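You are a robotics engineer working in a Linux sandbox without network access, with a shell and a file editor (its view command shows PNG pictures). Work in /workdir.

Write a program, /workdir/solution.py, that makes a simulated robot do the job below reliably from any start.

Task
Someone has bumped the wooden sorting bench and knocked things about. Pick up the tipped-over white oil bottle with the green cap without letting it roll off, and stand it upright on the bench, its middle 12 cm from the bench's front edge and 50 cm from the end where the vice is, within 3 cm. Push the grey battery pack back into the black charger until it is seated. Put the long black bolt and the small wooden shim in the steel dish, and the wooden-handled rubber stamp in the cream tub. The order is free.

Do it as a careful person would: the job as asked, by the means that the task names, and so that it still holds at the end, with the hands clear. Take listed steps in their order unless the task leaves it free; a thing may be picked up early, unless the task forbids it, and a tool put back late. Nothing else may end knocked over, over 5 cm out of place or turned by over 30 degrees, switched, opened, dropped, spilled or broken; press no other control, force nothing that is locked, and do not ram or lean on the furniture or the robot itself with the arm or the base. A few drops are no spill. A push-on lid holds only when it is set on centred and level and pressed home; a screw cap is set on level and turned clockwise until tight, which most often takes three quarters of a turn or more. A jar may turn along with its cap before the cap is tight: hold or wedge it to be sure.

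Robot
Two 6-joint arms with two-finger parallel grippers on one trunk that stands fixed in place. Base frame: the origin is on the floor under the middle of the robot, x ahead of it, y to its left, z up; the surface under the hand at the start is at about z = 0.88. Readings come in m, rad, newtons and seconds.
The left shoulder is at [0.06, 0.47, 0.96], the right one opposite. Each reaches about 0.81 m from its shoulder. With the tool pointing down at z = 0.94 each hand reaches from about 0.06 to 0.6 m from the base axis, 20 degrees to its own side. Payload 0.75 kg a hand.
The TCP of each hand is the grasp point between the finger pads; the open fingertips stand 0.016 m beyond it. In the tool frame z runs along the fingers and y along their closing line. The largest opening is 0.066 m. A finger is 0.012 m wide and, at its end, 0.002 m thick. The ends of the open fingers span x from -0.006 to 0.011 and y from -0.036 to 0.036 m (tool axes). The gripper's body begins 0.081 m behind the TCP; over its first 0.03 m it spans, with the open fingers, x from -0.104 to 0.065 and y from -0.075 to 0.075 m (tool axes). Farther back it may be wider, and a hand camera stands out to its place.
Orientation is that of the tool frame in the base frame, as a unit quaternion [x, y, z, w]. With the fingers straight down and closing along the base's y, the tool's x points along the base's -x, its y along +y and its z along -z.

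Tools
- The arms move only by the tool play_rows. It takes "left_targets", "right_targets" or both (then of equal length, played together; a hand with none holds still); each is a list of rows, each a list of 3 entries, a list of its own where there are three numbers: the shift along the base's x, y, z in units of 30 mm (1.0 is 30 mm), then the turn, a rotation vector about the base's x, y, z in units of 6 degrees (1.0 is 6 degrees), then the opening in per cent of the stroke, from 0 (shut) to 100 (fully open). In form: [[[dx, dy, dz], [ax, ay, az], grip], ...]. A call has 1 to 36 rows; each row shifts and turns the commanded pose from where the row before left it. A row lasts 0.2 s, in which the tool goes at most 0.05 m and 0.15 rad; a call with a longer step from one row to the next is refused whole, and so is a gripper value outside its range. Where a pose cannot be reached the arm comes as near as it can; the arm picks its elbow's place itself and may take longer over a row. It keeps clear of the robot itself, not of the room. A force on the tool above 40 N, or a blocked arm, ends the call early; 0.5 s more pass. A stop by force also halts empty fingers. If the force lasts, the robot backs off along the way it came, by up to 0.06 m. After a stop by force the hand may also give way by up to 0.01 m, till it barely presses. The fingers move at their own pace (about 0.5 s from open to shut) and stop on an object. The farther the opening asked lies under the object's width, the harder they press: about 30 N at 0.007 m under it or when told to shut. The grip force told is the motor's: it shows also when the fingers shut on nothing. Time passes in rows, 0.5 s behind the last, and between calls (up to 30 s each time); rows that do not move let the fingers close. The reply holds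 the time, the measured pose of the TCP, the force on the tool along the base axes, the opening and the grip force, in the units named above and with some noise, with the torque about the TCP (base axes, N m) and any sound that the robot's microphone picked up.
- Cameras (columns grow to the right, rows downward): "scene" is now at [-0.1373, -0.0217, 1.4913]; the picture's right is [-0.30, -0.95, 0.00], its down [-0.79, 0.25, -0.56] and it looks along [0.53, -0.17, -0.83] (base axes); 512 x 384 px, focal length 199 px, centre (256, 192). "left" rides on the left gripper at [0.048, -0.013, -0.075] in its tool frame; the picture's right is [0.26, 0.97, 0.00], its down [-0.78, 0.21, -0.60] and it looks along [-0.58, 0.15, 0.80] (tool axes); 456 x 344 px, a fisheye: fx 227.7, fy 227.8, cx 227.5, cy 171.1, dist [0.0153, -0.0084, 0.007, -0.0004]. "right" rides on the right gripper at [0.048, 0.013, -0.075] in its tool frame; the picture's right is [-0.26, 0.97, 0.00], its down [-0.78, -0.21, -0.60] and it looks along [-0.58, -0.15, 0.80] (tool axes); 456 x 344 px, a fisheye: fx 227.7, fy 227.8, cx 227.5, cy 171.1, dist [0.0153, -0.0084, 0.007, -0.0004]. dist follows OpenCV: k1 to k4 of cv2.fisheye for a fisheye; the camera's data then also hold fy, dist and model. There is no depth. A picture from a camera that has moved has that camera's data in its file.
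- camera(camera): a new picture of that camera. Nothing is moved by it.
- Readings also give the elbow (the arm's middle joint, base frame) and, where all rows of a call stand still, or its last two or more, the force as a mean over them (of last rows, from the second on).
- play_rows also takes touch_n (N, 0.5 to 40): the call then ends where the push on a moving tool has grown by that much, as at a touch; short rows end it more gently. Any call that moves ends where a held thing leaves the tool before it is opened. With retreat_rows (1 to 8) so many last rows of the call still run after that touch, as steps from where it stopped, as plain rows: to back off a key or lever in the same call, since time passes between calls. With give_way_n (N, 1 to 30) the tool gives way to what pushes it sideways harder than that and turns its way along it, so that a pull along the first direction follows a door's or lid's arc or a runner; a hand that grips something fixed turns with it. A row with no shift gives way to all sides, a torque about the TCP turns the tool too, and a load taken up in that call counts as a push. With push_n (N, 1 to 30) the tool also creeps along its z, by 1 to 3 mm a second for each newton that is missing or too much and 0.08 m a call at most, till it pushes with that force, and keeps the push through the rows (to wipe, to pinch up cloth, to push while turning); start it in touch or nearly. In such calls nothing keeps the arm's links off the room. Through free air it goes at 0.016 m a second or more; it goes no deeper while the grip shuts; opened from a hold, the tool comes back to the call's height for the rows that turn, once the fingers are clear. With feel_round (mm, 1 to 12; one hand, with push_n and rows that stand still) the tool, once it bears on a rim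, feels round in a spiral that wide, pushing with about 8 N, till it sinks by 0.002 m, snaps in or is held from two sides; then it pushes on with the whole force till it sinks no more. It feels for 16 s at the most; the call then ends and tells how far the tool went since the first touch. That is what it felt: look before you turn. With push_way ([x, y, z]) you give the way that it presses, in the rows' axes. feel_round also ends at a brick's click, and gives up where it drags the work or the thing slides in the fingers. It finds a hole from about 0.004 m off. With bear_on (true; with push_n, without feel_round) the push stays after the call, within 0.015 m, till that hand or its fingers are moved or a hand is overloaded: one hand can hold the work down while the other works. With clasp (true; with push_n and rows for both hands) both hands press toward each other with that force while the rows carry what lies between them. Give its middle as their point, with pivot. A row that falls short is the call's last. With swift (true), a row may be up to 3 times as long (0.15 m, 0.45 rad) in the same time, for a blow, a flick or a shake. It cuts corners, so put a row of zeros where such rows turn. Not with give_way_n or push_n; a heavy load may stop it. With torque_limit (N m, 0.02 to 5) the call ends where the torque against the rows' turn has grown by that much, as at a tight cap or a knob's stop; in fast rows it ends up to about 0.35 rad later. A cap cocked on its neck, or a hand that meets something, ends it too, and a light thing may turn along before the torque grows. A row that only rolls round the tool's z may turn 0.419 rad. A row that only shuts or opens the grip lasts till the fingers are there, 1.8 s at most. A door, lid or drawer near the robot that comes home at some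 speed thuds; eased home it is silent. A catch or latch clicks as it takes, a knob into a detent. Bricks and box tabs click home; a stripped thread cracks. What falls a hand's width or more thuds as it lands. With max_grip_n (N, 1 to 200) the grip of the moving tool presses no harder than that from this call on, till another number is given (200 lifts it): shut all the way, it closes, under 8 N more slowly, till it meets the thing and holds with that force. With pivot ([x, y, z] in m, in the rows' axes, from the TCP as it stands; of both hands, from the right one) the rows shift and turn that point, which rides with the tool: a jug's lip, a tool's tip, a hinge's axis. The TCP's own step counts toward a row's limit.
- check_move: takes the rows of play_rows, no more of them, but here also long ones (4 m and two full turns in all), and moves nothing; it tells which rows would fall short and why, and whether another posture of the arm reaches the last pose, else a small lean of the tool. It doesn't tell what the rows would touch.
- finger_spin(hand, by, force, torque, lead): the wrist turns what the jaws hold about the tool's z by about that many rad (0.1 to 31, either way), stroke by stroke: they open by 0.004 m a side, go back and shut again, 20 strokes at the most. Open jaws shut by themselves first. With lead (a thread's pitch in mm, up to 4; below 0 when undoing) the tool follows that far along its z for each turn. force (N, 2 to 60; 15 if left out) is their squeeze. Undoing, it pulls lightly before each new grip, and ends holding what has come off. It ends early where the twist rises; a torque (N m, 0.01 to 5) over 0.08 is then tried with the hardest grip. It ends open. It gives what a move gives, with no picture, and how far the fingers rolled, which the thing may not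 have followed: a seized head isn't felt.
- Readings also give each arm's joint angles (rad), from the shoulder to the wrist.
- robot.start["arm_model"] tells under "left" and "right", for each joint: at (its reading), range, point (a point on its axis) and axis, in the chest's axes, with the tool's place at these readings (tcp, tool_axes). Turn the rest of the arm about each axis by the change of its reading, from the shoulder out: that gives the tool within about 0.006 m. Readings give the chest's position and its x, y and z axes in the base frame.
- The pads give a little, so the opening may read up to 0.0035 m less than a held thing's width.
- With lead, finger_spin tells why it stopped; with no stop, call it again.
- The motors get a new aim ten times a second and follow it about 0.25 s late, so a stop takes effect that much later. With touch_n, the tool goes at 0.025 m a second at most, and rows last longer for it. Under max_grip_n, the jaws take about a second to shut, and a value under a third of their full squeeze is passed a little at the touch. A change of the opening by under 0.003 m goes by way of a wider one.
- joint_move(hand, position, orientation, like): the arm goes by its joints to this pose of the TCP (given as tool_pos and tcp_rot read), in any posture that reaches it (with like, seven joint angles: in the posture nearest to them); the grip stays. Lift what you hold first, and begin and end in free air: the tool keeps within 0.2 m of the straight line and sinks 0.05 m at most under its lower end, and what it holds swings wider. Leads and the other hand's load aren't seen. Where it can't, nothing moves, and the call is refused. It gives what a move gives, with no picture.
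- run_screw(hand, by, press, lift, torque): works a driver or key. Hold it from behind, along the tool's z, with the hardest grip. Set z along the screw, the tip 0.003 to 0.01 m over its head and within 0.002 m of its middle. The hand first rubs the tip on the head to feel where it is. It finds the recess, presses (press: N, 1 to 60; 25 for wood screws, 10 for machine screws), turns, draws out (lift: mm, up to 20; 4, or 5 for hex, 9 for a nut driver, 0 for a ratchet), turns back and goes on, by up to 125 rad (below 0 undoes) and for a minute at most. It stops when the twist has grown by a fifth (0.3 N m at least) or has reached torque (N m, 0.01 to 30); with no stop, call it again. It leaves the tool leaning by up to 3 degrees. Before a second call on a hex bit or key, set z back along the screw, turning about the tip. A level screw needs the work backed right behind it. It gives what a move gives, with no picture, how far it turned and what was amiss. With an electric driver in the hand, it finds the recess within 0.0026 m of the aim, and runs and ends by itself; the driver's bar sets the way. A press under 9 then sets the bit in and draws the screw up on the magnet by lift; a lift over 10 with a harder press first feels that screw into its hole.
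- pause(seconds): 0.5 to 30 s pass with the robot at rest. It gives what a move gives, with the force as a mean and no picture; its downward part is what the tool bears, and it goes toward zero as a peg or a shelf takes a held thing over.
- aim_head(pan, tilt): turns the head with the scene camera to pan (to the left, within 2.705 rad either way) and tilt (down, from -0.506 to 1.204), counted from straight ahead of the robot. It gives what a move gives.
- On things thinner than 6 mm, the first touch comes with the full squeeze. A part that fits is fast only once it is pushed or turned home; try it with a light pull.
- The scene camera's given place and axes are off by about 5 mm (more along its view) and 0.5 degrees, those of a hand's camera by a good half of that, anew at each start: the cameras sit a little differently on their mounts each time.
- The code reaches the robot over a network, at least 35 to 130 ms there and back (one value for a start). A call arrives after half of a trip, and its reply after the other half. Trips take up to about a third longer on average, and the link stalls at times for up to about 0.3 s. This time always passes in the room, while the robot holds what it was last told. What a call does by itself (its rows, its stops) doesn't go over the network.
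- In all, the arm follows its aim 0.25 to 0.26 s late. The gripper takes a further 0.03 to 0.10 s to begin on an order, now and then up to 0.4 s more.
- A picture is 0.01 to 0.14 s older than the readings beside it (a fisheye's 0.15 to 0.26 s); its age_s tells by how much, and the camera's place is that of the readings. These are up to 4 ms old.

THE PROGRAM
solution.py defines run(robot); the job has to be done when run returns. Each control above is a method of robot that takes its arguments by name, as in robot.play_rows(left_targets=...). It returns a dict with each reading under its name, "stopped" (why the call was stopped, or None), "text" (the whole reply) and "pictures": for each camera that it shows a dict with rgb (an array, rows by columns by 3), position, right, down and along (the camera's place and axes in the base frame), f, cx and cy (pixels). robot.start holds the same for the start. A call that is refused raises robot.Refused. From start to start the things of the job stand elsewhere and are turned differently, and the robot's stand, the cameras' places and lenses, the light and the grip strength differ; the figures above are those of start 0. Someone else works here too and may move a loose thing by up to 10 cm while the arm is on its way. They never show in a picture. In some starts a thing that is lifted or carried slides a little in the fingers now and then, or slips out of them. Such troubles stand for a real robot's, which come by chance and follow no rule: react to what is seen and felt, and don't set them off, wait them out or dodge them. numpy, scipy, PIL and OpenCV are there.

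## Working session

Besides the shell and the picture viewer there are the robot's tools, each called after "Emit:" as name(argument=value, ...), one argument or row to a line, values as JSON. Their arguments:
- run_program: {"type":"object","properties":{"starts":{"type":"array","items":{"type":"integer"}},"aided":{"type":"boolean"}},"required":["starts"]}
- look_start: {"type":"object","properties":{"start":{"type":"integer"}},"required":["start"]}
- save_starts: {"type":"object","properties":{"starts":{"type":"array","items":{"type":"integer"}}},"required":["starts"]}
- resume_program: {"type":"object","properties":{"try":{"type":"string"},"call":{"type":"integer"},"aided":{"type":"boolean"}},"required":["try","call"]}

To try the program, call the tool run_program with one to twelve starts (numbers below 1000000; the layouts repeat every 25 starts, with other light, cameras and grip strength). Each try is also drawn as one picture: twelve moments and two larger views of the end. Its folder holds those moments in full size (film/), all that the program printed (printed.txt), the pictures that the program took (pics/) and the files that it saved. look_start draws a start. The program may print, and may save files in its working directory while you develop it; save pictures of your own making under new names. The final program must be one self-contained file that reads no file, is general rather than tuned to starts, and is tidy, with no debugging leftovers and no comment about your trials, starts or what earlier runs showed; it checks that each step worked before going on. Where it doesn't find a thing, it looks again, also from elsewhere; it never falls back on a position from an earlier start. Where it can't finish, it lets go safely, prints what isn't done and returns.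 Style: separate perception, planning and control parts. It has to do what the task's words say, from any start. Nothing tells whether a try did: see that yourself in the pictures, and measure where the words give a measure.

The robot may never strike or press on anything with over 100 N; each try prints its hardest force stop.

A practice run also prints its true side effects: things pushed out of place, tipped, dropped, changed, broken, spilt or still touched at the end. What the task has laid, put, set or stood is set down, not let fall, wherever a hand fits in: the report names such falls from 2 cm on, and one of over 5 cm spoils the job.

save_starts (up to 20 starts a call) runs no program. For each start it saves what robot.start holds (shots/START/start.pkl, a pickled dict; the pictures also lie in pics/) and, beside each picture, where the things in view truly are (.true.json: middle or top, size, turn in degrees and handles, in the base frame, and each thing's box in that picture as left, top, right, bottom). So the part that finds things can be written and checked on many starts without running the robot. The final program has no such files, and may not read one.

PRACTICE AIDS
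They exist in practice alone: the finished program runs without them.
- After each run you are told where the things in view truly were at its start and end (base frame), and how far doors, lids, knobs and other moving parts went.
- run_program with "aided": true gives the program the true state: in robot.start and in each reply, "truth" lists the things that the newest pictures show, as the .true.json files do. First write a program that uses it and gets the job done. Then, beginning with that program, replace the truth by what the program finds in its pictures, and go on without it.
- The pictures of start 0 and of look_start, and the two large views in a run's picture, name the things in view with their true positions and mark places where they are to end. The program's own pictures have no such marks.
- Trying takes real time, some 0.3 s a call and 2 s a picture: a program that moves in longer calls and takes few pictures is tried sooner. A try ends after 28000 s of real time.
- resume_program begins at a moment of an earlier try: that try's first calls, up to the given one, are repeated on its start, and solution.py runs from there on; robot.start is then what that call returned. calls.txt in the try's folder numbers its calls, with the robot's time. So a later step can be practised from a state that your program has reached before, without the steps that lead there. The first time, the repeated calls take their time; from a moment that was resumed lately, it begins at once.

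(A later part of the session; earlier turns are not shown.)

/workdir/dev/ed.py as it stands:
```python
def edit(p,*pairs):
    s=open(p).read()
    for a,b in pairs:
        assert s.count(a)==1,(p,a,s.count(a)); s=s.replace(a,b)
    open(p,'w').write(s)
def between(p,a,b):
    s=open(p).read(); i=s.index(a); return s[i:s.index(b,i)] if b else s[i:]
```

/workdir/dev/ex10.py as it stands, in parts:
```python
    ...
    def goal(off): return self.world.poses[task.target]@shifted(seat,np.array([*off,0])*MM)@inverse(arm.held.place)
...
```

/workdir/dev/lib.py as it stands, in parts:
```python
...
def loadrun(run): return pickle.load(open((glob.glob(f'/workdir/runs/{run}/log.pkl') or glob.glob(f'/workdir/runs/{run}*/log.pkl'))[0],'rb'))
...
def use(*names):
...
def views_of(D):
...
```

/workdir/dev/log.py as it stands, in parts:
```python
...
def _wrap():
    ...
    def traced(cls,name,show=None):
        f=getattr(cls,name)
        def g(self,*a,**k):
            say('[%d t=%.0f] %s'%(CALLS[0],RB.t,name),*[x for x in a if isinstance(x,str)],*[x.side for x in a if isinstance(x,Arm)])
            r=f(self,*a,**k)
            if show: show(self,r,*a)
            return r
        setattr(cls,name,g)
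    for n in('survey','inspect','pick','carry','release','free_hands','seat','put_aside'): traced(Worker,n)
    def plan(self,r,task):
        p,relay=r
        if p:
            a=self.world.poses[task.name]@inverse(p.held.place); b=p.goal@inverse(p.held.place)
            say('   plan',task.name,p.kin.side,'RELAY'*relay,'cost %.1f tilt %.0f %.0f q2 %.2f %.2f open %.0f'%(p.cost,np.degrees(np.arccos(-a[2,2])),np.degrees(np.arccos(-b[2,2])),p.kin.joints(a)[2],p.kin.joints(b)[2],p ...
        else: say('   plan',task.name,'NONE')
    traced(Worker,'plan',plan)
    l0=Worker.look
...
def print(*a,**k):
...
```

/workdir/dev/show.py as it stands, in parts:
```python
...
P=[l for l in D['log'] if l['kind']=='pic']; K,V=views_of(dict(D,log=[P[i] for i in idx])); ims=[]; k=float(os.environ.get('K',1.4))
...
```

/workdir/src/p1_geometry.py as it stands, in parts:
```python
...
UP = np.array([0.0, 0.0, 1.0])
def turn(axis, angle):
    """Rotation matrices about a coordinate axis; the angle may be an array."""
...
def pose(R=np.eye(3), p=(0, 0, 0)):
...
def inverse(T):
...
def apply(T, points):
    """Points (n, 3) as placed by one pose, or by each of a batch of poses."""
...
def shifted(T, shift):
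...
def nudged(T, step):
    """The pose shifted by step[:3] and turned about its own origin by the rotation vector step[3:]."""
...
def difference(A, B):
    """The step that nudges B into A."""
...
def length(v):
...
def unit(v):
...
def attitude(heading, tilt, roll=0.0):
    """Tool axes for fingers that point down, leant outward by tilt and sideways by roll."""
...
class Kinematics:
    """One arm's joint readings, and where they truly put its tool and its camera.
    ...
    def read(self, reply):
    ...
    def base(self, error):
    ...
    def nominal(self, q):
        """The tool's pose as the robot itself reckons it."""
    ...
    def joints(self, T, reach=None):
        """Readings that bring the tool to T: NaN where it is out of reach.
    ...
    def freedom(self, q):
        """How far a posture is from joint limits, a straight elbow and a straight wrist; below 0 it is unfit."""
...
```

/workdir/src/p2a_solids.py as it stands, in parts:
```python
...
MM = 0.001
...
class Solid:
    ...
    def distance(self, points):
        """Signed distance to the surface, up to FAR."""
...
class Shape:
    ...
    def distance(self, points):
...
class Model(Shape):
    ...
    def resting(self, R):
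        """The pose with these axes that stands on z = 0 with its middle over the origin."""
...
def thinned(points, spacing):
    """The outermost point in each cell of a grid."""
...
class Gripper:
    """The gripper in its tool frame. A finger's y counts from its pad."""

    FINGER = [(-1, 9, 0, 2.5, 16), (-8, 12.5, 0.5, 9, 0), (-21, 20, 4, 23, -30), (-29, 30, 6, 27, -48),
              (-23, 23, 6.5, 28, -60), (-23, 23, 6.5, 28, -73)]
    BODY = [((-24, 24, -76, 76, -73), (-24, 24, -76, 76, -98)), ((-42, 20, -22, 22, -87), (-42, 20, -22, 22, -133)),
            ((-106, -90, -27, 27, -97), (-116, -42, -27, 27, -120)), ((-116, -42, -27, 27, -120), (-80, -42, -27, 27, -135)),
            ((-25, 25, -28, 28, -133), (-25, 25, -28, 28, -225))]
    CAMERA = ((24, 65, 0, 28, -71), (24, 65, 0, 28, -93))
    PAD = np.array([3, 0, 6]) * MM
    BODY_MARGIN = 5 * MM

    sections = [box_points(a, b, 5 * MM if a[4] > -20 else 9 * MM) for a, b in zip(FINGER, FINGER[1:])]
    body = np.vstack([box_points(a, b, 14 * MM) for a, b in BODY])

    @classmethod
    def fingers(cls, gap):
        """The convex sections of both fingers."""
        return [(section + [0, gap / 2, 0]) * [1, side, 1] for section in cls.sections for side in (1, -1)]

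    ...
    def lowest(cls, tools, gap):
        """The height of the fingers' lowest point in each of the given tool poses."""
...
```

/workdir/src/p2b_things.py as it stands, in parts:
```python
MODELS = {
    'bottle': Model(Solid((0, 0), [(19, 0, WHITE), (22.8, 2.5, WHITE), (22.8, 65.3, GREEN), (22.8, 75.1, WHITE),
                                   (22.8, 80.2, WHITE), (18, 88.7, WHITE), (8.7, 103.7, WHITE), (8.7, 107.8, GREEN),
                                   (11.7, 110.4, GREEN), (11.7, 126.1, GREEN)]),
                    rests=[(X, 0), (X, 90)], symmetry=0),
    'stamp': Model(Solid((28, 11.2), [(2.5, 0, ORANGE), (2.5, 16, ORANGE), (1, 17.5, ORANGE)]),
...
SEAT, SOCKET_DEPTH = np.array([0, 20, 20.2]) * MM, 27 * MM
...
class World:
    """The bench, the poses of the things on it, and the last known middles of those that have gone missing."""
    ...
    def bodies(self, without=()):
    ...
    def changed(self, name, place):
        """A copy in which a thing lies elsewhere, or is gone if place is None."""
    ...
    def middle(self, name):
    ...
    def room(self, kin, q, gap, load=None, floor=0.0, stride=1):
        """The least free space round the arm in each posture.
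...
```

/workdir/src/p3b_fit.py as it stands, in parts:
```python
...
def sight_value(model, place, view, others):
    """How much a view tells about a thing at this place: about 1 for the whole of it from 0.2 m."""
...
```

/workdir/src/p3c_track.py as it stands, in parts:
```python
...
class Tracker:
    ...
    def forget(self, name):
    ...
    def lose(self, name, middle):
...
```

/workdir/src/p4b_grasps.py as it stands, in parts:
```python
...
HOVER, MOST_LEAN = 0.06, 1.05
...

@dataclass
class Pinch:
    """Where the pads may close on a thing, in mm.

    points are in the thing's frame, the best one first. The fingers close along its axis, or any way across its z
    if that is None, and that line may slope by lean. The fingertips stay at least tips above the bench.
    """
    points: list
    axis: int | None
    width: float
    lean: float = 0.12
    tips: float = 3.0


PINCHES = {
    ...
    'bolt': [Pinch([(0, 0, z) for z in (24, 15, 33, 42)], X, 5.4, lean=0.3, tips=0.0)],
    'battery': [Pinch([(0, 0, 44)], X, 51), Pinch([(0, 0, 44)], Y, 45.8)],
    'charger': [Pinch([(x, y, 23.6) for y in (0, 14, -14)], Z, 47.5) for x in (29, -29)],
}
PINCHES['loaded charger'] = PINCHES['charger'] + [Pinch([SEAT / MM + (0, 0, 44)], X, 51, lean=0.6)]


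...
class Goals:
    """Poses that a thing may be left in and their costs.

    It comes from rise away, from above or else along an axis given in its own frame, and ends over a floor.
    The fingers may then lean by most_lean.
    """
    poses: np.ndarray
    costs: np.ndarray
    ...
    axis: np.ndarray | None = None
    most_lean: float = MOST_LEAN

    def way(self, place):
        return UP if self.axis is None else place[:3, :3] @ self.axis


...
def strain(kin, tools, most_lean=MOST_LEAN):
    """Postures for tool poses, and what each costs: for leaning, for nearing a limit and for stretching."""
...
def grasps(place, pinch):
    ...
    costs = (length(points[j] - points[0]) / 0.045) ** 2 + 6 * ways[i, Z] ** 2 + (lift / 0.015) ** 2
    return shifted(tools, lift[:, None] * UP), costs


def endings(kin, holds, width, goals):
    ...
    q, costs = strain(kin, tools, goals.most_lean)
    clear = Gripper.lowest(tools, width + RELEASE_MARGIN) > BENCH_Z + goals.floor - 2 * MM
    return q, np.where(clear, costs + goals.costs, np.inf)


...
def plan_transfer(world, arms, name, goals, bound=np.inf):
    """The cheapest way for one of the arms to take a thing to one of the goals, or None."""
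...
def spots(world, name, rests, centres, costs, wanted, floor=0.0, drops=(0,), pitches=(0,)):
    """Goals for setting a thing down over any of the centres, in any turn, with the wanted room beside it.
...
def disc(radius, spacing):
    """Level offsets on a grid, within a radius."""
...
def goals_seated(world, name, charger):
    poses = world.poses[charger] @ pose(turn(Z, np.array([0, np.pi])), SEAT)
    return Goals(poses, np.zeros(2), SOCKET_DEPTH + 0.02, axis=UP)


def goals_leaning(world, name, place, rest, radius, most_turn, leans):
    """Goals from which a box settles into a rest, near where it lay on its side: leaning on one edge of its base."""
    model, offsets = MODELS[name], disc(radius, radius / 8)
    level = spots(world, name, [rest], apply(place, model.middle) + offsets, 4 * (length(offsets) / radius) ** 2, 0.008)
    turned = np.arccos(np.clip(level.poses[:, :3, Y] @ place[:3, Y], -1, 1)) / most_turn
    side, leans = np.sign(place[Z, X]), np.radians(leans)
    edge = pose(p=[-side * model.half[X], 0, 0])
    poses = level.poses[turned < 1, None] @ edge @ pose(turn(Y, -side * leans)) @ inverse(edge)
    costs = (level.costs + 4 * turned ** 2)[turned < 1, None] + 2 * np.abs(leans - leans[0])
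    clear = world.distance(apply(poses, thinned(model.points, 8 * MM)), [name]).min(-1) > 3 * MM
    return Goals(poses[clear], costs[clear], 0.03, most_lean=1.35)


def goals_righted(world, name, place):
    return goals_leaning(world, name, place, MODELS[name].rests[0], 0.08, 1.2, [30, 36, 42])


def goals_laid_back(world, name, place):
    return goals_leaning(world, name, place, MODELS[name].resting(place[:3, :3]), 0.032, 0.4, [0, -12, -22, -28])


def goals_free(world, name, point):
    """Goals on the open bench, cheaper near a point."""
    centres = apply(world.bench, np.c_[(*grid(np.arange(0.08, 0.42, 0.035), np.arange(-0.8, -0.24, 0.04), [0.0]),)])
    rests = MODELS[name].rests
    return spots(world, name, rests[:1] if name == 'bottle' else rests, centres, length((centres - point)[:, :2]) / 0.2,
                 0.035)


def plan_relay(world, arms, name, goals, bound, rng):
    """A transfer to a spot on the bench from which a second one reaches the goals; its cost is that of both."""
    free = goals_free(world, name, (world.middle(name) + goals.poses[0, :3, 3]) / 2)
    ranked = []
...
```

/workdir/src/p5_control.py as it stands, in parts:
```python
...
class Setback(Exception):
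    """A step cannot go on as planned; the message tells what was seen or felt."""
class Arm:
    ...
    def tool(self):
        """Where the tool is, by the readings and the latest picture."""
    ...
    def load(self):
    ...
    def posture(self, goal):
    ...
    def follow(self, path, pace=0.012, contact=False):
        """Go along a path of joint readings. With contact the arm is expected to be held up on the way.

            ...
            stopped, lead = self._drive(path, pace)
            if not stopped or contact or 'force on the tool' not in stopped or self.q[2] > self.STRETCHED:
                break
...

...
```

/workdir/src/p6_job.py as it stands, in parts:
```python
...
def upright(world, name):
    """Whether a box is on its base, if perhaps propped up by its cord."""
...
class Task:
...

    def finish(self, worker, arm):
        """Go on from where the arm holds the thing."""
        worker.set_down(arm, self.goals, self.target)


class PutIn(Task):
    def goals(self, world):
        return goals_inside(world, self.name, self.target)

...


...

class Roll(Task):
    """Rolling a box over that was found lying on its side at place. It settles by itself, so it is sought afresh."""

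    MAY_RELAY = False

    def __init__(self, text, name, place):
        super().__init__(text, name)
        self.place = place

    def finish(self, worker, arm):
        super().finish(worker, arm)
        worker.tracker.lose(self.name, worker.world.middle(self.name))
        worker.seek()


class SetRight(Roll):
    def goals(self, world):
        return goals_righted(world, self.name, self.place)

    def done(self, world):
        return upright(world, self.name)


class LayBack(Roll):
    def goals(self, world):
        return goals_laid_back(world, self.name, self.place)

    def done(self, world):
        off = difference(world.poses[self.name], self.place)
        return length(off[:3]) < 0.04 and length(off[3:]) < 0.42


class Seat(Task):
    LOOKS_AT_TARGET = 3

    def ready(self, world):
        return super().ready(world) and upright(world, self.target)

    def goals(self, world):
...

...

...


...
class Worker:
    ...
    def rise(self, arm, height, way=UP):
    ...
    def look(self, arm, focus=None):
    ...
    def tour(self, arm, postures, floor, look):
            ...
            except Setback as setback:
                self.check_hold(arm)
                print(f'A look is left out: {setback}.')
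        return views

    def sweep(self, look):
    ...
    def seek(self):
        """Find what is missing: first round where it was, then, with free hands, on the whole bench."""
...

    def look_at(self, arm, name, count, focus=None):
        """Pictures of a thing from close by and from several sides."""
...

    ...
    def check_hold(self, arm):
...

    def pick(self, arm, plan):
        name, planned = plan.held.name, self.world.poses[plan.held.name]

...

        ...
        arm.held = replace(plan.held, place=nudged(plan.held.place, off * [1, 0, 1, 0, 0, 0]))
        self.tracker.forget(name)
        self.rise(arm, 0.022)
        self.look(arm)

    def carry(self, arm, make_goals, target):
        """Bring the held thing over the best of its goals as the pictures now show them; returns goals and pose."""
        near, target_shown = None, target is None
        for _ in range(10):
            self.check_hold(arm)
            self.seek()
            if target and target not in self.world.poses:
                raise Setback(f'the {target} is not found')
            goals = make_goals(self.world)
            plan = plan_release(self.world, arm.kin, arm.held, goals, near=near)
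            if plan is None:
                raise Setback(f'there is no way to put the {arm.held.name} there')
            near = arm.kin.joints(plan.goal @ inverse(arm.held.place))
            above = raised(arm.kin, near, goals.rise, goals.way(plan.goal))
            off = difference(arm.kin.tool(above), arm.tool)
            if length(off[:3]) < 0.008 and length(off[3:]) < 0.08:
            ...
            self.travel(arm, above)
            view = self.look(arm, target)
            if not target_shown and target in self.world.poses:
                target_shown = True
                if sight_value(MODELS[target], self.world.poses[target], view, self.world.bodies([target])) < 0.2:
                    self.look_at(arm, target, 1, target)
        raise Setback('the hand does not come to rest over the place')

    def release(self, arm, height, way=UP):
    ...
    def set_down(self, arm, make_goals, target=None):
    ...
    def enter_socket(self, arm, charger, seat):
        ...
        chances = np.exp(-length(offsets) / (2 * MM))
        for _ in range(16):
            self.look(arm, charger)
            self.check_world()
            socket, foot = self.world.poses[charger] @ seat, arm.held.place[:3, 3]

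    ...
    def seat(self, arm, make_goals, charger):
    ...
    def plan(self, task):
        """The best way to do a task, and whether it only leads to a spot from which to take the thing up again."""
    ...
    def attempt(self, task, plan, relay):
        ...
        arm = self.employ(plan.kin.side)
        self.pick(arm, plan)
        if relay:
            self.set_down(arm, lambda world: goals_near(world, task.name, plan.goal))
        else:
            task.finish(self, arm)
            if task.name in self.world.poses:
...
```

```bash
cd /workdir; cat dev/crops.py | head -20; cat > dev/t_true.py <<'E'
# in-hand truth vs estimate: python3 dev/t_true.py run from to
exec(open('/workdir/dev/lib.py').read()); use('p0','p1','p2','p3','p4')
D=loadrun(sys.argv[1]); P=[l for l in D['log'] if l['kind']=='pic']
TN=dict(battery='spare battery pack',charger='battery charger',bottle='silicone oil bottle',stamp='rubber stamp',shim='wooden shim',bolt='roller bolt')
for i in range(int(sys.argv[2]),int(sys.argv[3])+1):
    l=P[i]; K,(v,)=views_of(dict(D,log=[l])); T={t['name']:t for t in l['truth']}; s=str(i)
    poses=dict(l.get('poses',{}))
    if l.get('held'): poses[l['held'][0]]=v.tool@l['held'][1]
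    for n in sys.argv[4].split(','):
        if TN[n] in T and n in poses:
            t=T[TN[n]]; s+='  %s true-est %s tilt %s/%.0f yaw %s/%.0f'%(n,((np.array(t['centre'])-apply(poses[n],MODELS[n].middle))*1e3).round(0),t.get('tilt'),np.degrees(np.arccos(poses[n][2,2])),t.get('yaw'),np.degrees(np.arctan2(poses[n][1,0],poses[n][0,0])))
    print(s)
E
python3 dev/t_true.py 016_start17 65 88 battery,charger; K=1 C=3 python3 dev/show.py 016_start17 66,67,68,72,78,86 battery,charger
```

```text
# usage: crops.py name run:idx ...
exec(open('/workdir/dev/lib.py').read()); use('p0','p1','p2','p3','p4')
if os.environ.get('M'): exec(open(os.environ['M']).read())
name=sys.argv[1]; m=MODELS[name]; ims=[]; ims2=[]; labs=[]
for a in sys.argv[2:]:
    run,idx=a.split(':'); D=loadrun(run.replace('_','_start')); P=[l for l in D['log'] if l['kind']=='pic']; idx=[int(i) for i in idx.split(',')]
    K,V=views_of(dict(D,log=[P[i] for i in idx]))
    for i,v in zip(idx,V):
        l=v.log; T=v.tool@l['held'][1] if l.get('held') and l['held'][0]==name else l['poses'][name]
        oth=[(MODELS[n],p) for n,p in l['poses'].items() if n!=name]
        T=refine(m,T,[v],oth,stiffness_of(.003,.003,.003,.02,.02,.05),np.array([4,3,2,1.5])*MM)
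        ims.append(crop(v,m,T,oth,size=360,draw=False,pad=.9)); ims2.append(crop(v,m,T,oth,size=360,pad=.9)); labs.append('%s:%d %.2f'%(run,i,agreement(m,T,[v],oth)))
sheet(ims+ims2,'tmp/s.png',cols=len(ims),labels=labs*2)
65  battery true-est [1. 3. 1.] tilt 0/0 yaw -90.0/90  charger true-est [2. 5. 0.] tilt 0/1 yaw -128.0/-128
66  battery true-est [0. 3. 1.] tilt 0/1 yaw -90.0/90  charger true-est [2. 5. 0.] tilt 0/1 yaw -128.0/-128
67  battery true-est [3. 5. 1.] tilt 2/0 yaw -128.0/52  charger true-est [2. 5. 0.] tilt 0/1 yaw -128.0/-128
68  battery true-est [2. 2. 0.] tilt 25/35 yaw 77.0/-101  charger true-est [2. 4. 0.] tilt 0/1 yaw -128.0/-128
69  battery true-est [3. 7. 3.] tilt 10/1 yaw -127.0/53  charger true-est [2. 5. 0.] tilt 0/1 yaw -128.0/-128
70  battery true-est [5. 7. 3.] tilt 9/2 yaw -128.0/52  charger true-est [2. 5. 0.] tilt 0/1 yaw -128.0/-128
71  battery true-est [4. 7. 3.] tilt 10/0 yaw -128.0/52  charger true-est [2. 5. 0.] tilt 0/1 yaw -128.0/-128
72  battery true-est [4. 8. 2.] tilt 11/1 yaw -128.0/52  charger true-est [2. 5. 0.] tilt 0/1 yaw -128.0/-128
73  battery true-est [4. 7. 2.] tilt 10/1 yaw -128.0/52  charger true-est [2. 5. 0.] tilt 0/1 yaw -128.0/-128
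74  battery true-est [3. 7. 1.] tilt 10/1 yaw -128.0/52  charger true-est [2. 5. 0.] tilt 0/1 yaw -128.0/-128
75  battery true-est [4. 6. 3.] tilt 9/1 yaw -127.0/52  charger true-est [2. 5. 0.] tilt 0/1 yaw -128.0/-128
76  battery true-est [4. 6. 2.] tilt 9/1 yaw -128.0/52  charger true-est [2. 5. 0.] tilt 0/1 yaw -128.0/-128
77  battery true-est [2. 5. 3.] tilt 5/1 yaw -128.0/52  charger true-est [2. 5. 0.] tilt 0/1 yaw -128.0/-128
78  battery true-est [3. 5. 1.] tilt 1/0 yaw -128.0/52  charger true-est [2. 5. 0.] tilt 0/1 yaw -128.0/-128
79  battery true-est [1. 2. 1.] tilt 7/1 yaw -128.0/52  charger true-est [2. 5. 0.] tilt 0/1 yaw -128.0/-128
80  battery true-est [1. 2. 2.] tilt 7/1 yaw -128.0/52  charger true-est [3. 5. 0.] tilt 0/1 yaw -128.0/-128
81  battery true-est [0. 1. 2.] tilt 10/0 yaw -127.0/52  charger true-est [2. 5. 0.] tilt 0/1 yaw -128.0/-128
82  battery true-est [ 0.  3. -0.] tilt 10/1 yaw -128.0/52  charger true-est [3. 5. 0.] tilt 0/1 yaw -127.0/-128
83  battery true-est [ 1.  3. -0.] tilt 10/0 yaw -127.0/52  charger true-est [3. 5. 0.] tilt 0/1 yaw -127.0/-128
84  battery true-est [ 1.  3. -3.] tilt 6/0 yaw -128.0/52  charger true-est [3. 5. 0.] tilt 0/1 yaw -127.0/-128
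85  battery true-est [ 1.  3. -3.] tilt 6/0 yaw -128.0/52  charger true-est [3. 5. 0.] tilt 0/1 yaw -127.0/-128
86  battery true-est [-1.  1. -3.] tilt 13/1 yaw -128.0/52  charger true-est [3. 5. 0.] tilt 0/1 yaw -128.0/-128
87  battery true-est [-1.  1.  0.] tilt 23/1 yaw -128.0/52  charger true-est [3. 5. 0.] tilt 0/1 yaw -128.0/-128
88  battery true-est [-2. 10. -0.] tilt 24/0 yaw 121.0/-60  charger true-est [2. 5. 0.] tilt 0/1 yaw -128.0/-128
```

View /workdir/tmp/s.png

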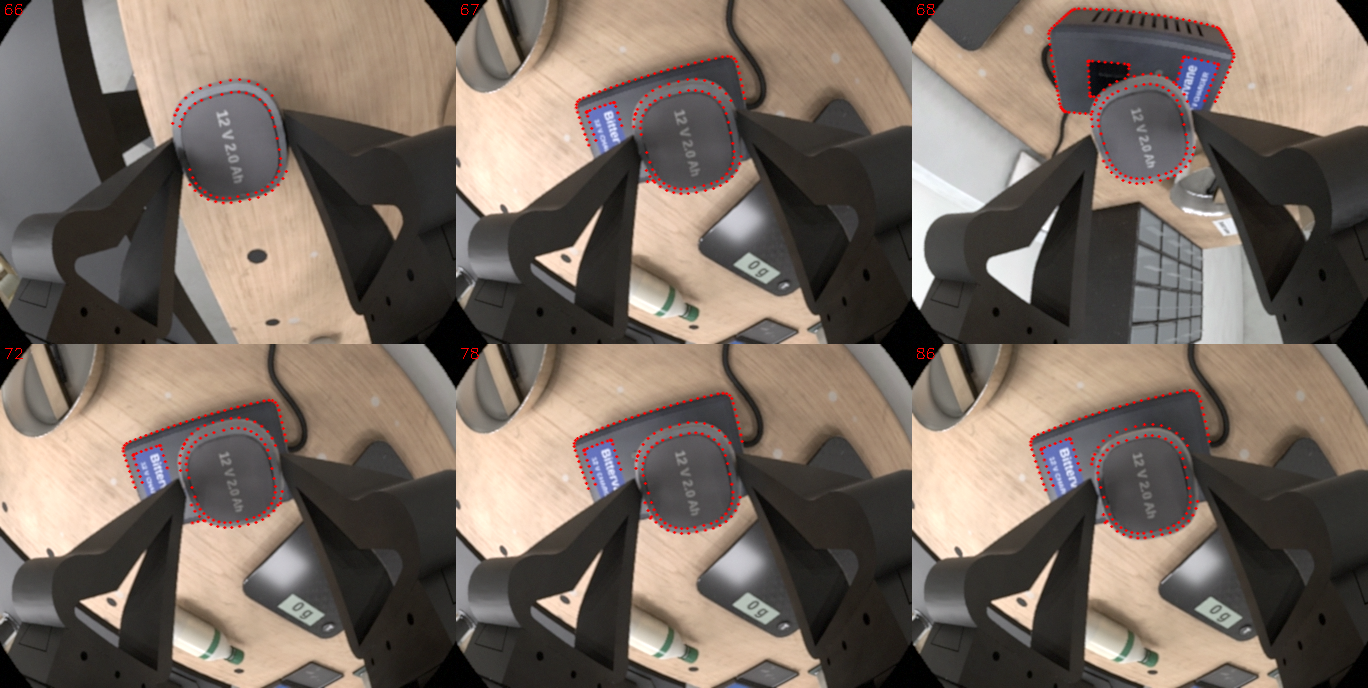

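```bash
cd /workdir; cat dev/t_held.py; cat tmp/m_battery.py; tail -1 tmp/opt_battery.txt; python3 dev/t_true.py 016_start15 59 78 battery
```

```text
exec(open('/workdir/dev/lib.py').read()); use('p0','p1','p2','p3','p4')
NAMES=dict(bolt='roller bolt',shim='wooden shim',stamp='rubber stamp',battery='spare battery pack',bottle='silicone oil bottle')
for run in sys.argv[1:]:
    D=loadrun(run); P=[l for l in D['log'] if l['kind']=='pic']; idx=[i for i,l in enumerate(P) if l['held0'] and l['gap']<0.06]
    K,V=views_of(dict(D,log=[P[i] for i in idx])); held=None; last=-9; out=''
    for i,v in zip(idx,V):
        l=v.log
        if i!=last+1 or held.name!=l['held0'][0]: held=Held(*l['held0']); out+='\n  %s:'%held.name
        last=i; W=World(D['bench']); W.poses=l['poses']; new=fit_held(held,v,W.bodies()); m=MODELS[held.name]
        t=[t for t in l['truth'] or [] if t['name']==NAMES[held.name]]
        e=(apply(inverse(v.tool),np.array(t[0]['centre']))-apply(new.place,m.middle))*1e3 if t else np.full(3,np.nan)
        out+=' #%d %.2f e(%.0f,%.0f)'%(i,agreement(m,v.tool@new.place,[v],W.bodies()),e[0],e[2])
        if new is not held: d=difference(new.place@pose(p=m.middle),held.place@pose(p=m.middle))*1e3; out+='*[%.0f %.0f %.0f]'%(d[0],d[2],d[4])
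        held=new
    print(run,out[:900],flush=True)
MODELS['battery']=Model(Solid((11.2,8.9),[(2.8,0,BLACK),(2.8,24,BLACK)]),
 Solid((6.9,4.3),[(11.8,23.8,BLACK),(14.9,30.4,BLACK),(17.9,37.6,GREY),(18.4,45.0,GREY),(16.8,52.0,GREY)]),
 Solid((8.5,5.3),[(14.2,52.0,PLATE),(14.2,53.4,PLATE)]),rests=[(X,0),(X,180),(X,75),(Y,74)],symmetry=2)0.3 0.726 [11.2, 8.9, 2.8, 6.9, 4.3, 11.8, 23.8, 14.9, 30.4, 17.9, 37.6, 18.4, 45.0, 16.8, 52.0, 8.5, 5.3, 14.2, 53.4]
59  battery true-est [-0. -4.  1.] tilt 0/0 yaw -90.0/91
60  battery true-est [-0. -5.  1.] tilt 0/0 yaw -90.0/89
61  battery true-est [-0. -5.  1.] tilt 1/1 yaw -90.0/90
62  battery true-est [-2. -6.  0.] tilt 69/68 yaw 46.0/-135
63  battery true-est [-2. -6.  0.] tilt 74/74 yaw 46.0/-135
64  battery true-est [-2. -6. -0.] tilt 75/74 yaw 46.0/-135
65  battery true-est [ 1. -3.  2.] tilt 71/74 yaw 44.0/-135
66  battery true-est [ 1. -3.  2.] tilt 71/74 yaw 44.0/-135
67  battery true-est [ 1. -3.  2.] tilt 71/74 yaw 44.0/-135
68  battery true-est [-3. -6.  2.] tilt 71/74 yaw 44.0/-136
69  battery true-est [-3. -6.  2.] tilt 71/74 yaw 44.0/-136
70  battery true-est [-2. -7.  0.] tilt 71/72 yaw 44.0/-135
71  battery true-est [-2. -6.  0.] tilt 71/72 yaw 44.0/-136
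72  battery true-est [-4. -7. -0.] tilt 70/72 yaw 45.0/-136
73  battery true-est [-1. -9.  2.] tilt 7/7 yaw 172.0/-7
74  battery true-est [-1. -8.  1.] tilt 6/6 yaw 172.0/-8
75  battery true-est [-1. -8.  1.] tilt 8/8 yaw 172.0/-8
76  battery true-est [-1. -8.  1.] tilt 7/7 yaw 172.0/-8
77  battery true-est [-1. -9.  2.] tilt 7/7 yaw 172.0/-8
78  battery true-est [-2. -8.  1.] tilt 8/8 yaw 171.0/-8
```

```bash
cd /workdir; awk '/plan bottle/{f=1} f' runs/016_start15/trace.txt | grep -v "] plan" | cut -c1-150 | sed -n 6,32p; cat > dev/t_stops.py <<'E'
exec(open('/workdir/dev/lib.py').read()); use('p0','p1')
D=loadrun(sys.argv[1]); a,b=map(int,sys.argv[2:4])
for l in D['log']:
    if l['kind']=='follow' and a<=l['call']<=b:
        k=Kinematics(l['side'],D['start']); P=lambda q:k.nominal(q)[:3,3]*1e3; r=l['reply']
        print(l['call'],'want',(P(l['path'][-1])-P(l['q0'])).round(0),'got',(P(l['q'])-P(l['q0'])).round(0),'q2 %.2f'%l['q'][2],'F',np.round(r[l['side']+'_wrist_force']),'c' if l['k'].get('contact') else '','STOP' if r['stopped'] else '')
E
python3 dev/t_stops.py 016_start15 250 259;  python3 dev/t_stops.py 016_start15 389 396; python3 dev/t_stops.py 016_start14 181 188
```

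```text
   plan bottle right  cost 1.0 tilt 45 45 q2 1.91 1.66 open 66
[406 t=846] pick right
   look #116 corr [-0.6  0.2  0.1 -0.6  0.3  0.1] bottle 0.6 (0.86)
   look #117 corr [-0.3  0.5  0.4  1.3  0.5 -1.1] bottle 0.2 (0.77)
   held bottle score 0.69  gap 43.7
   look #118 corr [-0.7  0.7  0.  -0.6 -0.2 -0.1]
[415 t=862] carry right
   <416 play_rows> stopped in row 8 (right hand): the held thing left the tool; the commanded pose is now the measured one | []
!! Starting the step afresh: the arm stopped: stopped in row 8 (right hand): the held thing left the tool; the commanded pose is now the measured one.
[416 t=865] free_hands
!! While freeing the right hand: the bottle is no longer between the fingers.
   look #119 corr [-0.4 -0.2 -0.2 -0.9  0.4 -0.5]
   look #120 corr [-0.1  0.5  0.4 -0.6 -2.9  0.6]
   look #121 corr [ 0.6  0.  -0.6  1.3 -0.4 -0.9]
   look #122 corr [ 0.1 -0.7 -0.9 -0.3 -1.8 -0.9]
   search 4 False {'bottle': ([0.434, -0.326, 0.903], 0.79)}
   plan bottle right  cost 1.0 tilt 45 45 q2 1.95 1.40 open 66
[426 t=886] inspect bottle right
   look #123 corr [-0.2  0.4 -0.2 -0.5 -0.7  1.4]
   look #124 corr [-0.9  0.3  0.  -2.7 -0.2  0.7]
   confirm bottle 0.5 mm score 0.80
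   plan bottle right  cost 1.0 tilt 45 45 q2 1.95 1.40 open 66
[430 t=896] pick right
   look #125 corr [-0.7  0.3 -0.1  0.3 -0.4 -0. ] bottle 0.3 (0.87)
   look #126 corr [-0.4  0.4  0.5  0.7 -0.9  2.6] bottle 0.5 (0.78)
   held bottle score 0.62  gap 43.9
   look #127 corr [-0.   0.3  0.4  1.3  0.3  0.6]
250 want [ 3.  2. -4.] got [ 3.  1. -6.] q2 0.39 F [-12.  -8.  -6.]  
251 want [0. 0. 2.] got [ 1.  2. -2.] q2 0.42 F [28. 18.  0.]  
252 want [-4. -3.  4.] got [-4. -3. 15.] q2 0.37 F [21. 16.  1.]  
253 want [  3.   1. -18.] got [  2.  -1. -14.] q2 0.44 F [-4. -3. -6.] c 
254 want [ 1.  1. -8.] got [ -0.  -0. -10.] q2 0.48 F [-13.  -9.  -9.] c 
255 want [ 2.  1. -3.] got [ 1. -1. -4.] q2 0.50 F [-4. -3. -8.] c 
256 want [-0. -1. -7.] got [-2. -1. -0.] q2 0.52 F [-11.  -6.  -4.] c STOP
257 want [-4. -2. 18.] got [-3. -1. 30.] q2 0.48 F [ 4.  3. -4.]  
389 want [-0. -0. -5.] got [-0. -1. -7.] q2 0.73 F [-2. -1. -5.] c 
390 want [-0. -0. -3.] got [-0. -1. -2.] q2 0.74 F [-0. -2. -3.] c 
391 want [ 0. -0. -6.] got [-0. -0. -5.] q2 0.76 F [-18. -13.  -6.] c 
392 want [ 0. -1. -9.] got [-0. -1. -6.] q2 0.75 F [-19. -14.  -8.] c 
393 want [  0.  -1. -14.] got [ -0.  -0. -11.] q2 0.78 F [-19. -15.  -7.] c 
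394 want [  0.  -1. -11.] got [ 1. -1. -1.] q2 0.80 F [ 9.  6. -0.] c 
395 want [0. 0. 0.] got [0. 0. 0.] q2 0.80 F [18. 12. -0.] c 
181 want [ 0.  1. -0.] got [0. 0. 3.] q2 0.92 F [-18. -11. -10.]  
182 want [-0.  0. -9.] got [ 1.  1. -8.] q2 0.94 F [15.  9.  4.] c 
183 want [-1. -0. -6.] got [-1. -1. -9.] q2 0.97 F [-4. -2. -8.] c 
184 want [ 0.  0. -3.] got [-0. -0. -5.] q2 0.99 F [-12.  -8. -10.] c 
185 want [ 0.  0. -6.] got [ 0.  1. -7.] q2 1.01 F [ 1.  1. -3.] c 
186 want [ -0.  -0. -10.] got [ 0.  1. -5.] q2 1.03 F [13.  9.  4.] c 
187 want [0. 0. 0.] got [0. 0. 0.] q2 1.03 F [19. 12.  5.] c 
```

```bash
cd /workdir; cat > dev/t_reach.py <<'E'
exec(open('/workdir/dev/lib.py').read()); use('p0','p1','p2','p3','p4')
import json
for s in range(25):
    c=None
    for s2 in (s,s+25):
        for f in glob.glob(f'shots/{s2}/pics/*.true.json'):
            d=json.load(open(f)); L=d if isinstance(d,list) else d.get('things',d)
            c=c or next((t for t in L if t['name']=='battery charger'),None)
    if not c: print(s,'unseen'); continue
    st=pickle.load(open(f'shots/{s}/start.pkl','rb')); out=[]
    for flip in (0,np.pi):
        T=pose(turn(Z,np.radians(c['yaw'])+flip),[*c['centre'][:2],.88]); p=apply(T,SEAT+[0,0,.044+.034]); o=[]
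        for heads in ([0,90,180,270],[32,148,212,328]):
          for tilt in (40,55):
            R=attitude(np.radians(c['yaw']+np.array(heads)),np.radians(tilt)); tools=pose(R,p-R@Gripper.PAD)
            o.append(max(np.nan_to_num(Kinematics(h,st).joints(tools)[:,2]).max() for h in('left','right')))
        out.append(np.round(o,2))
    print(s,c['centre'],c['yaw'],c['tilt'],*out)
E
python3 dev/t_reach.py
```

```text
0 [0.589, -0.253, 0.904] -64.0 0 [1.43 1.68 1.01 1.2 ] [1.62 1.85 1.28 1.43]
1 [0.567, -0.262, 0.904] -72.0 0 [1.55 1.79 1.19 1.35] [1.73 1.95 1.42 1.56]
2 [0.53, -0.196, 0.904] -69.0 0 [1.56 1.79 1.28 1.45] [1.74 1.96 1.5  1.65]
3 [0.657, -0.108, 0.904] -50.0 0 [0.   0.89 0.   0.  ] [0.8  1.19 0.   0.5 ]
4 [0.67, -0.393, 0.92] 67.0 90 [1.26 1.49 1.3  1.53] [1.05 1.32 1.05 1.33]
5 [0.63, -0.225, 0.904] 6.0 0 [1.17 1.44 1.2  1.48] [1.26 1.53 1.26 1.52]
6 [0.694, -0.198, 0.904] -166.0 0 [0.71 1.14 0.52 1.01] [0.6  1.08 0.46 0.99]
7 [0.578, -0.254, 0.904] -171.0 0 [1.59 1.81 1.55 1.77] [1.53 1.76 1.52 1.75]
8 [0.681, -0.219, 0.904] 180.0 0 [0.88 1.22 0.94 1.28] [0.68 1.09 0.82 1.2 ]
9 [0.617, -0.087, 0.904] -87.0 0 [0.   0.86 0.   0.91] [0.77 1.11 0.86 1.2 ]
10 [0.688, -0.333, 0.92] 63.0 90 [0.95 1.21 1.17 1.45] [0.67 1.03 0.92 1.26]
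11 [0.628, -0.218, 0.911] 138.0 6 [1.28 1.52 1.21 1.44] [1.05 1.34 0.92 1.21]
12 [0.646, -0.237, 0.904] 59.0 0 [1.08 1.32 1.27 1.55] [0.83 1.13 1.11 1.41]
13 [0.575, -0.217, 0.911] -129.0 6 [1.38 1.61 1.47 1.72] [1.5  1.72 1.55 1.78]
14 [0.6, -0.238, 0.904] 1.0 0 [1.33 1.57 1.4  1.65] [1.43 1.67 1.47 1.71]
15 [0.702, -0.166, 0.912] 172.0 8 [0.   0.77 0.55 1.06] [0.   0.   0.   0.87]
16 [0.595, -0.327, 0.904] -121.0 0 [1.3  1.49 1.53 1.76] [1.47 1.65 1.67 1.89]
17 [0.583, -0.266, 0.904] -128.0 0 [1.4  1.61 1.53 1.77] [1.53 1.73 1.63 1.86]
18 [0.659, -0.276, 0.904] -62.0 0 [1.06 1.37 0.52 0.89] [1.31 1.58 0.98 1.2 ]
19 [0.564, -0.104, 0.904] -47.0 0 [1.11 1.42 0.53 0.88] [1.36 1.62 0.99 1.19]
20 [0.715, -0.301, 0.904] -83.0 0 [0.58 1.07 0.   0.  ] [1.01 1.33 0.   0.77]
21 [0.634, -0.228, 0.904] -123.0 0 [0.96 1.23 1.17 1.47] [1.16 1.4  1.32 1.58]
22 [0.547, -0.197, 0.904] -86.0 0 [1.43 1.66 1.36 1.57] [1.6  1.8  1.56 1.76]
23 [0.611, -0.32, 0.904] 42.0 0 [1.5  1.72 1.57 1.8 ] [1.38 1.6  1.49 1.73]
24 [0.515, -0.234, 0.904] -80.0 0 [1.69 1.9  1.53 1.7 ] [1.84 2.04 1.71 1.87]
```

```bash
cd /workdir; python3 - <<'E'
exec(open('dev/ed.py').read())
p='src/p4b_grasps.py'
edit(p,
("""The fingertips stay at least tips above the bench.
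""","""The fingertips stay at least tips above the bench.
    With sidelong, the hand's camera should see the held thing from the side rather than along its z.
"""),
("    tips: float = 3.0\n","    tips: float = 3.0\n    sidelong: bool = False\n"),
("[Pinch([(0, 0, 44)], X, 51), Pinch([(0, 0, 44)], Y, 45.8)]","[Pinch([(0, 0, 44)], axis, width, sidelong=True) for axis, width in ((X, 51), (Y, 45.8))]"),
(between(p,"}\nPINCHES['loaded","\n\n\n@dataclass"),"""    'loaded charger': [Pinch([(x, y, 23.6)], Z, 47.5, lean=0.3) for x in (29, -29) for y in (-20, -34, 53)]
                      + [Pinch([SEAT / MM + (0, 0, 44)], X, 51, lean=0.6)],
}"""),
("""    The fingers may then lean by most_lean.
""","""    The last part of that way, entry long, has to be kept exactly. The fingers may lean by most_lean.
"""),
("    most_lean: float = MOST_LEAN\n","    entry: float = 0.0\n    most_lean: float = MOST_LEAN\n"),
("""    return shifted(tools, lift[:, None] * UP), costs
""","""    if pinch.sidelong:
        costs += 2.5 * np.clip((np.abs(axes @ Gripper.SIGHT @ R[:, Z]) - 0.7) / 0.15, 0, 1)
    return shifted(tools, lift[:, None] * UP), costs
"""),
("""    clear = Gripper.lowest(tools, width""","""    if goals.entry:
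        costs = np.maximum(costs, strain(kin, shifted(tools, goals.entry * goals.way(goals.poses)), goals.most_lean)[1])
    clear = Gripper.lowest(tools, width"""),
("place[:3, :3] @ self.axis","place[..., :3, :3] @ self.axis"),
("SOCKET_DEPTH + 0.02, axis=UP)","SOCKET_DEPTH + 0.02, axis=UP, entry=SOCKET_DEPTH, most_lean=1.3)"),
(between(p,'def goals_leaning','def goals_free'),'''def goals_leaning(world, name, place, rest, radius, most_turn, leans):
    """Goals from which the charger settles into a rest, near where it lay on its side: leaning on an edge of its base."""
    box, offsets, world = MODELS['charger'], disc(radius, radius / 8), world.changed(name, None)
    level = spots(world, 'charger', [rest], apply(place, box.middle) + offsets, 4 * (length(offsets) / radius) ** 2, 0.008)
    turned = np.arccos(np.clip(level.poses[:, :3, Y] @ place[:3, Y], -1, 1)) / most_turn
    side, leans = np.sign(place[Z, X]), np.radians(leans)
    edge = pose(p=[-side * box.half[X], 0, 0])
    poses = level.poses[turned < 1, None] @ edge @ pose(turn(Y, -side * leans)) @ inverse(edge)
    costs = (level.costs + 4 * turned ** 2)[turned < 1, None] + 2 * np.abs(leans - leans[0])
    clear = world.distance(apply(poses, thinned(MODELS[name].points, 8 * MM))).min(-1) > 3 * MM
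    return Goals(poses[clear], costs[clear], 0.03, most_lean=1.35)


def goals_righted(world, name, place):
    return goals_leaning(world, name, place, MODELS['charger'].rests[0], 0.06, 0.7, [30, 36, 42])


def goals_laid_back(world, name, place):
    rest = MODELS['charger'].resting(place[:3, :3])
    return replace(goals_leaning(world, name, place, rest, 0.032, 0.4, [0, -7, -14, -22, -29]), rise=0.0)


def rolling(name, start, end):
    """Poses on the way from one to another that keep a thing in touch with the bench."""
    model, shares = MODELS[name], np.linspace(0, 1, 13)[:, None]
    centred = pose(p=model.middle)
    poses = nudged(start @ centred, shares * difference(end @ centred, start @ centred)) @ inverse(centred)
    low = apply(poses, model.hull)[..., Z].min(-1, keepdims=True)
    return shifted(poses, (low[0] + shares * (low[-1] - low[0]) - low) * UP)


'''))
edit('src/p2a_solids.py',("    BODY_MARGIN = 5 * MM\n","    SIGHT = unit(PAD - np.array([48, 0, -75]) * MM)\n    BODY_MARGIN = 5 * MM\n"))
edit('src/p5_control.py',("if not stopped or contact or 'force","if not stopped or 'force"))
p='src/p6_job.py'
edit(p,
(between(p,'    def finish(self, worker, arm):\n        """Go on','\n\nclass PutIn'),'''    def perform(self, worker, arm, plan):
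        worker.pick(arm, plan)
        worker.set_down(arm, self.goals, self.target)
'''),
(between(p,'class Roll','class Seat'),'''class Roll(Task):
    """Rolling a box over that was found lying on its side at place. It settles by itself, so it is sought afresh."""

    MAY_RELAY = False

    def __init__(self, text, name, place):
        super().__init__(text, name)
        self.place = place


class SetRight(Roll):
    def goals(self, world):
        return goals_righted(world, self.name, self.place)

    def perform(self, worker, arm, plan):
        super().perform(worker, arm, plan)
        worker.seek_afresh(self.name)

    def done(self, world):
        return upright(world, self.name)


class LayBack(Roll):
    """The battery's latch does not bear the charger's weight, so the two are never lifted."""

    def goals(self, world):
        return goals_laid_back(world, self.name, self.place)

    def perform(self, worker, arm, plan):
        worker.roll(arm, plan)
        worker.seek_afresh(self.name)

    def done(self, world):
        offs = [difference(world.poses[self.name] @ point, self.place @ point) for point in pose(p=[0 * UP, 0.024 * UP])]
        return all(length(off[:3]) < 0.04 and length(off[3:]) < 0.42 for off in offs)


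'''),
("""    def finish(self, worker, arm):
        worker.seat(""","""    def perform(self, worker, arm, plan):
        worker.pick(arm, plan)
        worker.seat("""),
("""    def look_at(self""","""    def seek_afresh(self, name):
        self.tracker.lose(name, self.world.middle(name))
        self.seek()

    def look_at(self"""),
("    def pick(self, arm, plan):\n","    def grip(self, arm, plan):\n"),
("""        self.tracker.forget(name)
        self.rise(arm, 0.022)
        self.look(arm)
""","""        self.tracker.forget(name)

    def pick(self, arm, plan):
        self.grip(arm, plan)
        self.rise(arm, 0.022)
        self.look(arm)

    def roll(self, arm, plan):
        \"\"\"Take a thing to its goal without lifting it off the bench.\"\"\"
        self.grip(arm, plan)
        try:
            held = arm.held
            path = arm.posture(rolling(held.name, arm.tool @ held.place, plan.goal) @ inverse(held.place))
            if arm.kin.freedom(path).min() < -0.08 or self.world.room(arm.kin, path, arm.gap).min() < -2 * MM:
                raise Setback(f'there is no room to roll the {held.name}')
            arm.follow(path, 0.006, contact=True)
        finally:
            self.release(arm, HOVER)
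"""),
("""            view = self.look(arm, target)
            if not target_shown and target in self.world.poses:
                target_shown = True
                if sight_value(MODELS[target], self.world.poses[target], view, self.world.bodies([target])) < 0.2:
                    self.look_at(arm, target, 1, target)
""","""            known = self.world.poses.get(target)
            self.look(arm, target)
            if not target_shown and self.world.poses.get(target, 0) is known:
                self.look_at(arm, target, 1, target)
            target_shown = True
"""),
("        for _ in range(16):\n","        for _ in range(10):\n"),
("""            socket, foot = self""","""            self.check_hold(arm)
            if apply(inverse(arm.held.place), Gripper.PAD)[Z] > 2 * MODELS[arm.held.name].half[Z] + MM:
                raise Setback(f'the {arm.held.name} has slid to the fingertips')
            socket, foot = self"""),
("""        self.pick(arm, plan)
        if relay:
            self.set_down""","""        if relay:
            self.pick(arm, plan)
            self.set_down"""),
("task.finish(self, arm)","task.perform(self, arm, plan)"))
edit('dev/log.py',("'pick','carry'","'grip','roll','carry'"))
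E
sed -i 's/W.poses.pop(.battery.)/W.poses.pop("battery",0); W.poses.pop("loaded charger",0)/; s/T1=W.poses\[.charger.\]/T1=P[-1]["poses"]["charger"]/' dev/t_right.py; python3 dev/t_right.py 015_start4 015_start10 016_start4 016_start10
cat > dev/t_seat.py <<'E'
exec(open('/workdir/dev/lib.py').read()); use('p0','p1','p2','p3','p4')
for run in sys.argv[1:]:
    D=loadrun(run); K={h:Kinematics(h,D['start']) for h in ('right','left')}
    for l in D['log']:
        if l['kind']=='pic': K[l['side']].error=l['error']
    P=[l for l in D['log'] if l['kind']=='pic' and len(l.get('poses',{}))==8]; W=World(D['bench']); W.poses=dict(D['poses'])
    for n in('battery','charger','bottle'): W.poses[n]=P[0]['poses'][n]
    n='battery'; s=run
    for leg in range(2):
        t=time.time(); G=goals_seated(W,n,'charger'); p=plan_transfer(W,K.values(),n,G); r=None
        if leg==0 and (p is None or p.cost>4.5): r=plan_relay(W,K.values(),n,G,np.inf if p is None else p.cost-2,np.random.default_rng(0)); s+=' (direct %s)'%(p and round(p.cost,1))
        p=r or p
        if p is None: s+=' NONE'; break
        a=W.poses[n]@inverse(p.held.place); b=p.goal@inverse(p.held.place); qa,qb=p.kin.joints(a),p.kin.joints(shifted(b,.027*UP))
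        s+=' | %s %s cost %.1f tilt %.0f %.0f q2 %.2f %.2f view %.0f w %.0f'%('RELAY' if r else '',p.kin.side,p.cost,np.degrees(np.arccos(-a[2,2])),np.degrees(np.arccos(-b[2,2])),qa[2],qb[2],np.degrees(np.arccos(-Gripper.SIGHT@p.held.place[:3,2])),p.held.width*1e3)
        W.poses[n]=p.goal
        if not r: break
    print(s,flush=True)
E
python3 dev/t_seat.py $(cd runs; ls -d 014* 015_start{6,8,9,12} 016_start1{4,5,6,7,8} 2>/dev/null || ls -d 014* 015_start6 015_start8 015_start9 015_start12 016_start14 016_start15 016_start16 016_start17 016_start18)
```

```text
015_start4 0.8890363446646259
    charger 102 right cost 4.5 tilt 45 65 q2 1.36 0.96 low 1 room 9 15 t 0.1 off [ -12.8    16.8   -13.46 -875.05  352.52  193.66] pinch [31.21 20.34 23.6 ]
    loaded charger 303 right cost 9.0 tilt 31 62 q2 0.93 1.61 low 1 room 6 8 t 0.0 off [   0.82   32.88   -1.5  -449.38  232.8    -6.74] pinch [ 0.   18.69 70.78]
015_start10 0.9256079586083455
    charger 333 right cost 4.5 tilt 55 67 q2 1.20 0.94 low 1 room 9 18 t 0.0 off [ -14.27    7.23  -13.27 -783.32  328.18  236.7 ] pinch [30.03 20.63 23.6 ]
    loaded charger 819 right cost 7.2 tilt 27 63 q2 0.75 1.49 low 1 room 6 7 t 0.1 off [  17.46   28.59   -4.24 -440.03  250.09   -3.4 ] pinch [ 0.   24.48 69.19]
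016_start4 0.9026926711159824
    charger 113 right cost 3.7 tilt 45 65 q2 1.30 0.91 low 1 room 9 14 t 0.0 off [ -12.72    9.26  -16.46 -886.78  344.44  195.27] pinch [31.14  6.36 23.6 ]
    loaded charger 340 right cost 9.1 tilt 32 63 q2 0.97 1.68 low 1 room 6 6 t 0.1 off [   0.73   32.97   -4.61 -450.23  231.24   -1.22] pinch [-0.   19.26 70.87]
016_start10 0.9891544771264418
    charger 324 right cost 4.4 tilt 55 67 q2 1.22 0.92 low 1 room 9 18 t 0.0 off [ -14.17    7.18  -12.98 -785.98  340.52  226.63] pinch [30.12 20.61 23.6 ]
    loaded charger NONE 823
014_start0 |  right cost 1.4 tilt 20 20 q2 1.61 0.94 view 49 w 51
014_start1 |  right cost 1.3 tilt 20 19 q2 1.27 1.11 view 49 w 51
014_start11 |  right cost 1.8 tilt 35 29 q2 1.09 0.95 view 64 w 51
014_start13 |  right cost 1.2 tilt 20 20 q2 1.41 1.05 view 49 w 46
014_start2 |  right cost 1.3 tilt 20 19 q2 1.25 1.12 view 49 w 51
014_start3 (direct None) | RELAY left cost 3.4 tilt 25 25 q2 0.96 0.88 view 54 w 51 |  right cost 2.6 tilt 55 54 q2 0.82 0.88 view 84 w 51
014_start5 |  right cost 1.6 tilt 30 29 q2 1.16 0.89 view 59 w 46
014_start7 |  right cost 1.2 tilt 20 20 q2 1.73 1.20 view 49 w 46
015_start12 |  right cost 1.7 tilt 35 35 q2 1.63 0.96 view 64 w 46
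015_start6 |  right cost 1.9 tilt 50 47 q2 1.49 0.96 view 79 w 46
015_start8 |  right cost 1.8 tilt 40 39 q2 1.71 0.89 view 69 w 46
015_start9 (direct None) | RELAY left cost 2.8 tilt 20 20 q2 1.12 0.90 view 49 w 46 |  right cost 2.4 tilt 55 54 q2 1.36 0.84 view 84 w 51
016_start14 |  right cost 1.4 tilt 25 23 q2 1.00 0.96 view 54 w 46
016_start15 (direct None) | RELAY right cost 2.5 tilt 45 29 q2 1.39 1.42 view 74 w 46 |  right cost 1.3 tilt 0 72 q2 0.96 0.93 view 103 w 46
016_start16 |  right cost 1.2 tilt 20 20 q2 1.06 0.90 view 49 w 46
016_start17 |  right cost 1.2 tilt 20 20 q2 1.40 1.01 view 49 w 46
016_start18 |  right cost 1.9 tilt 40 39 q2 1.46 1.00 view 69 w 51
```

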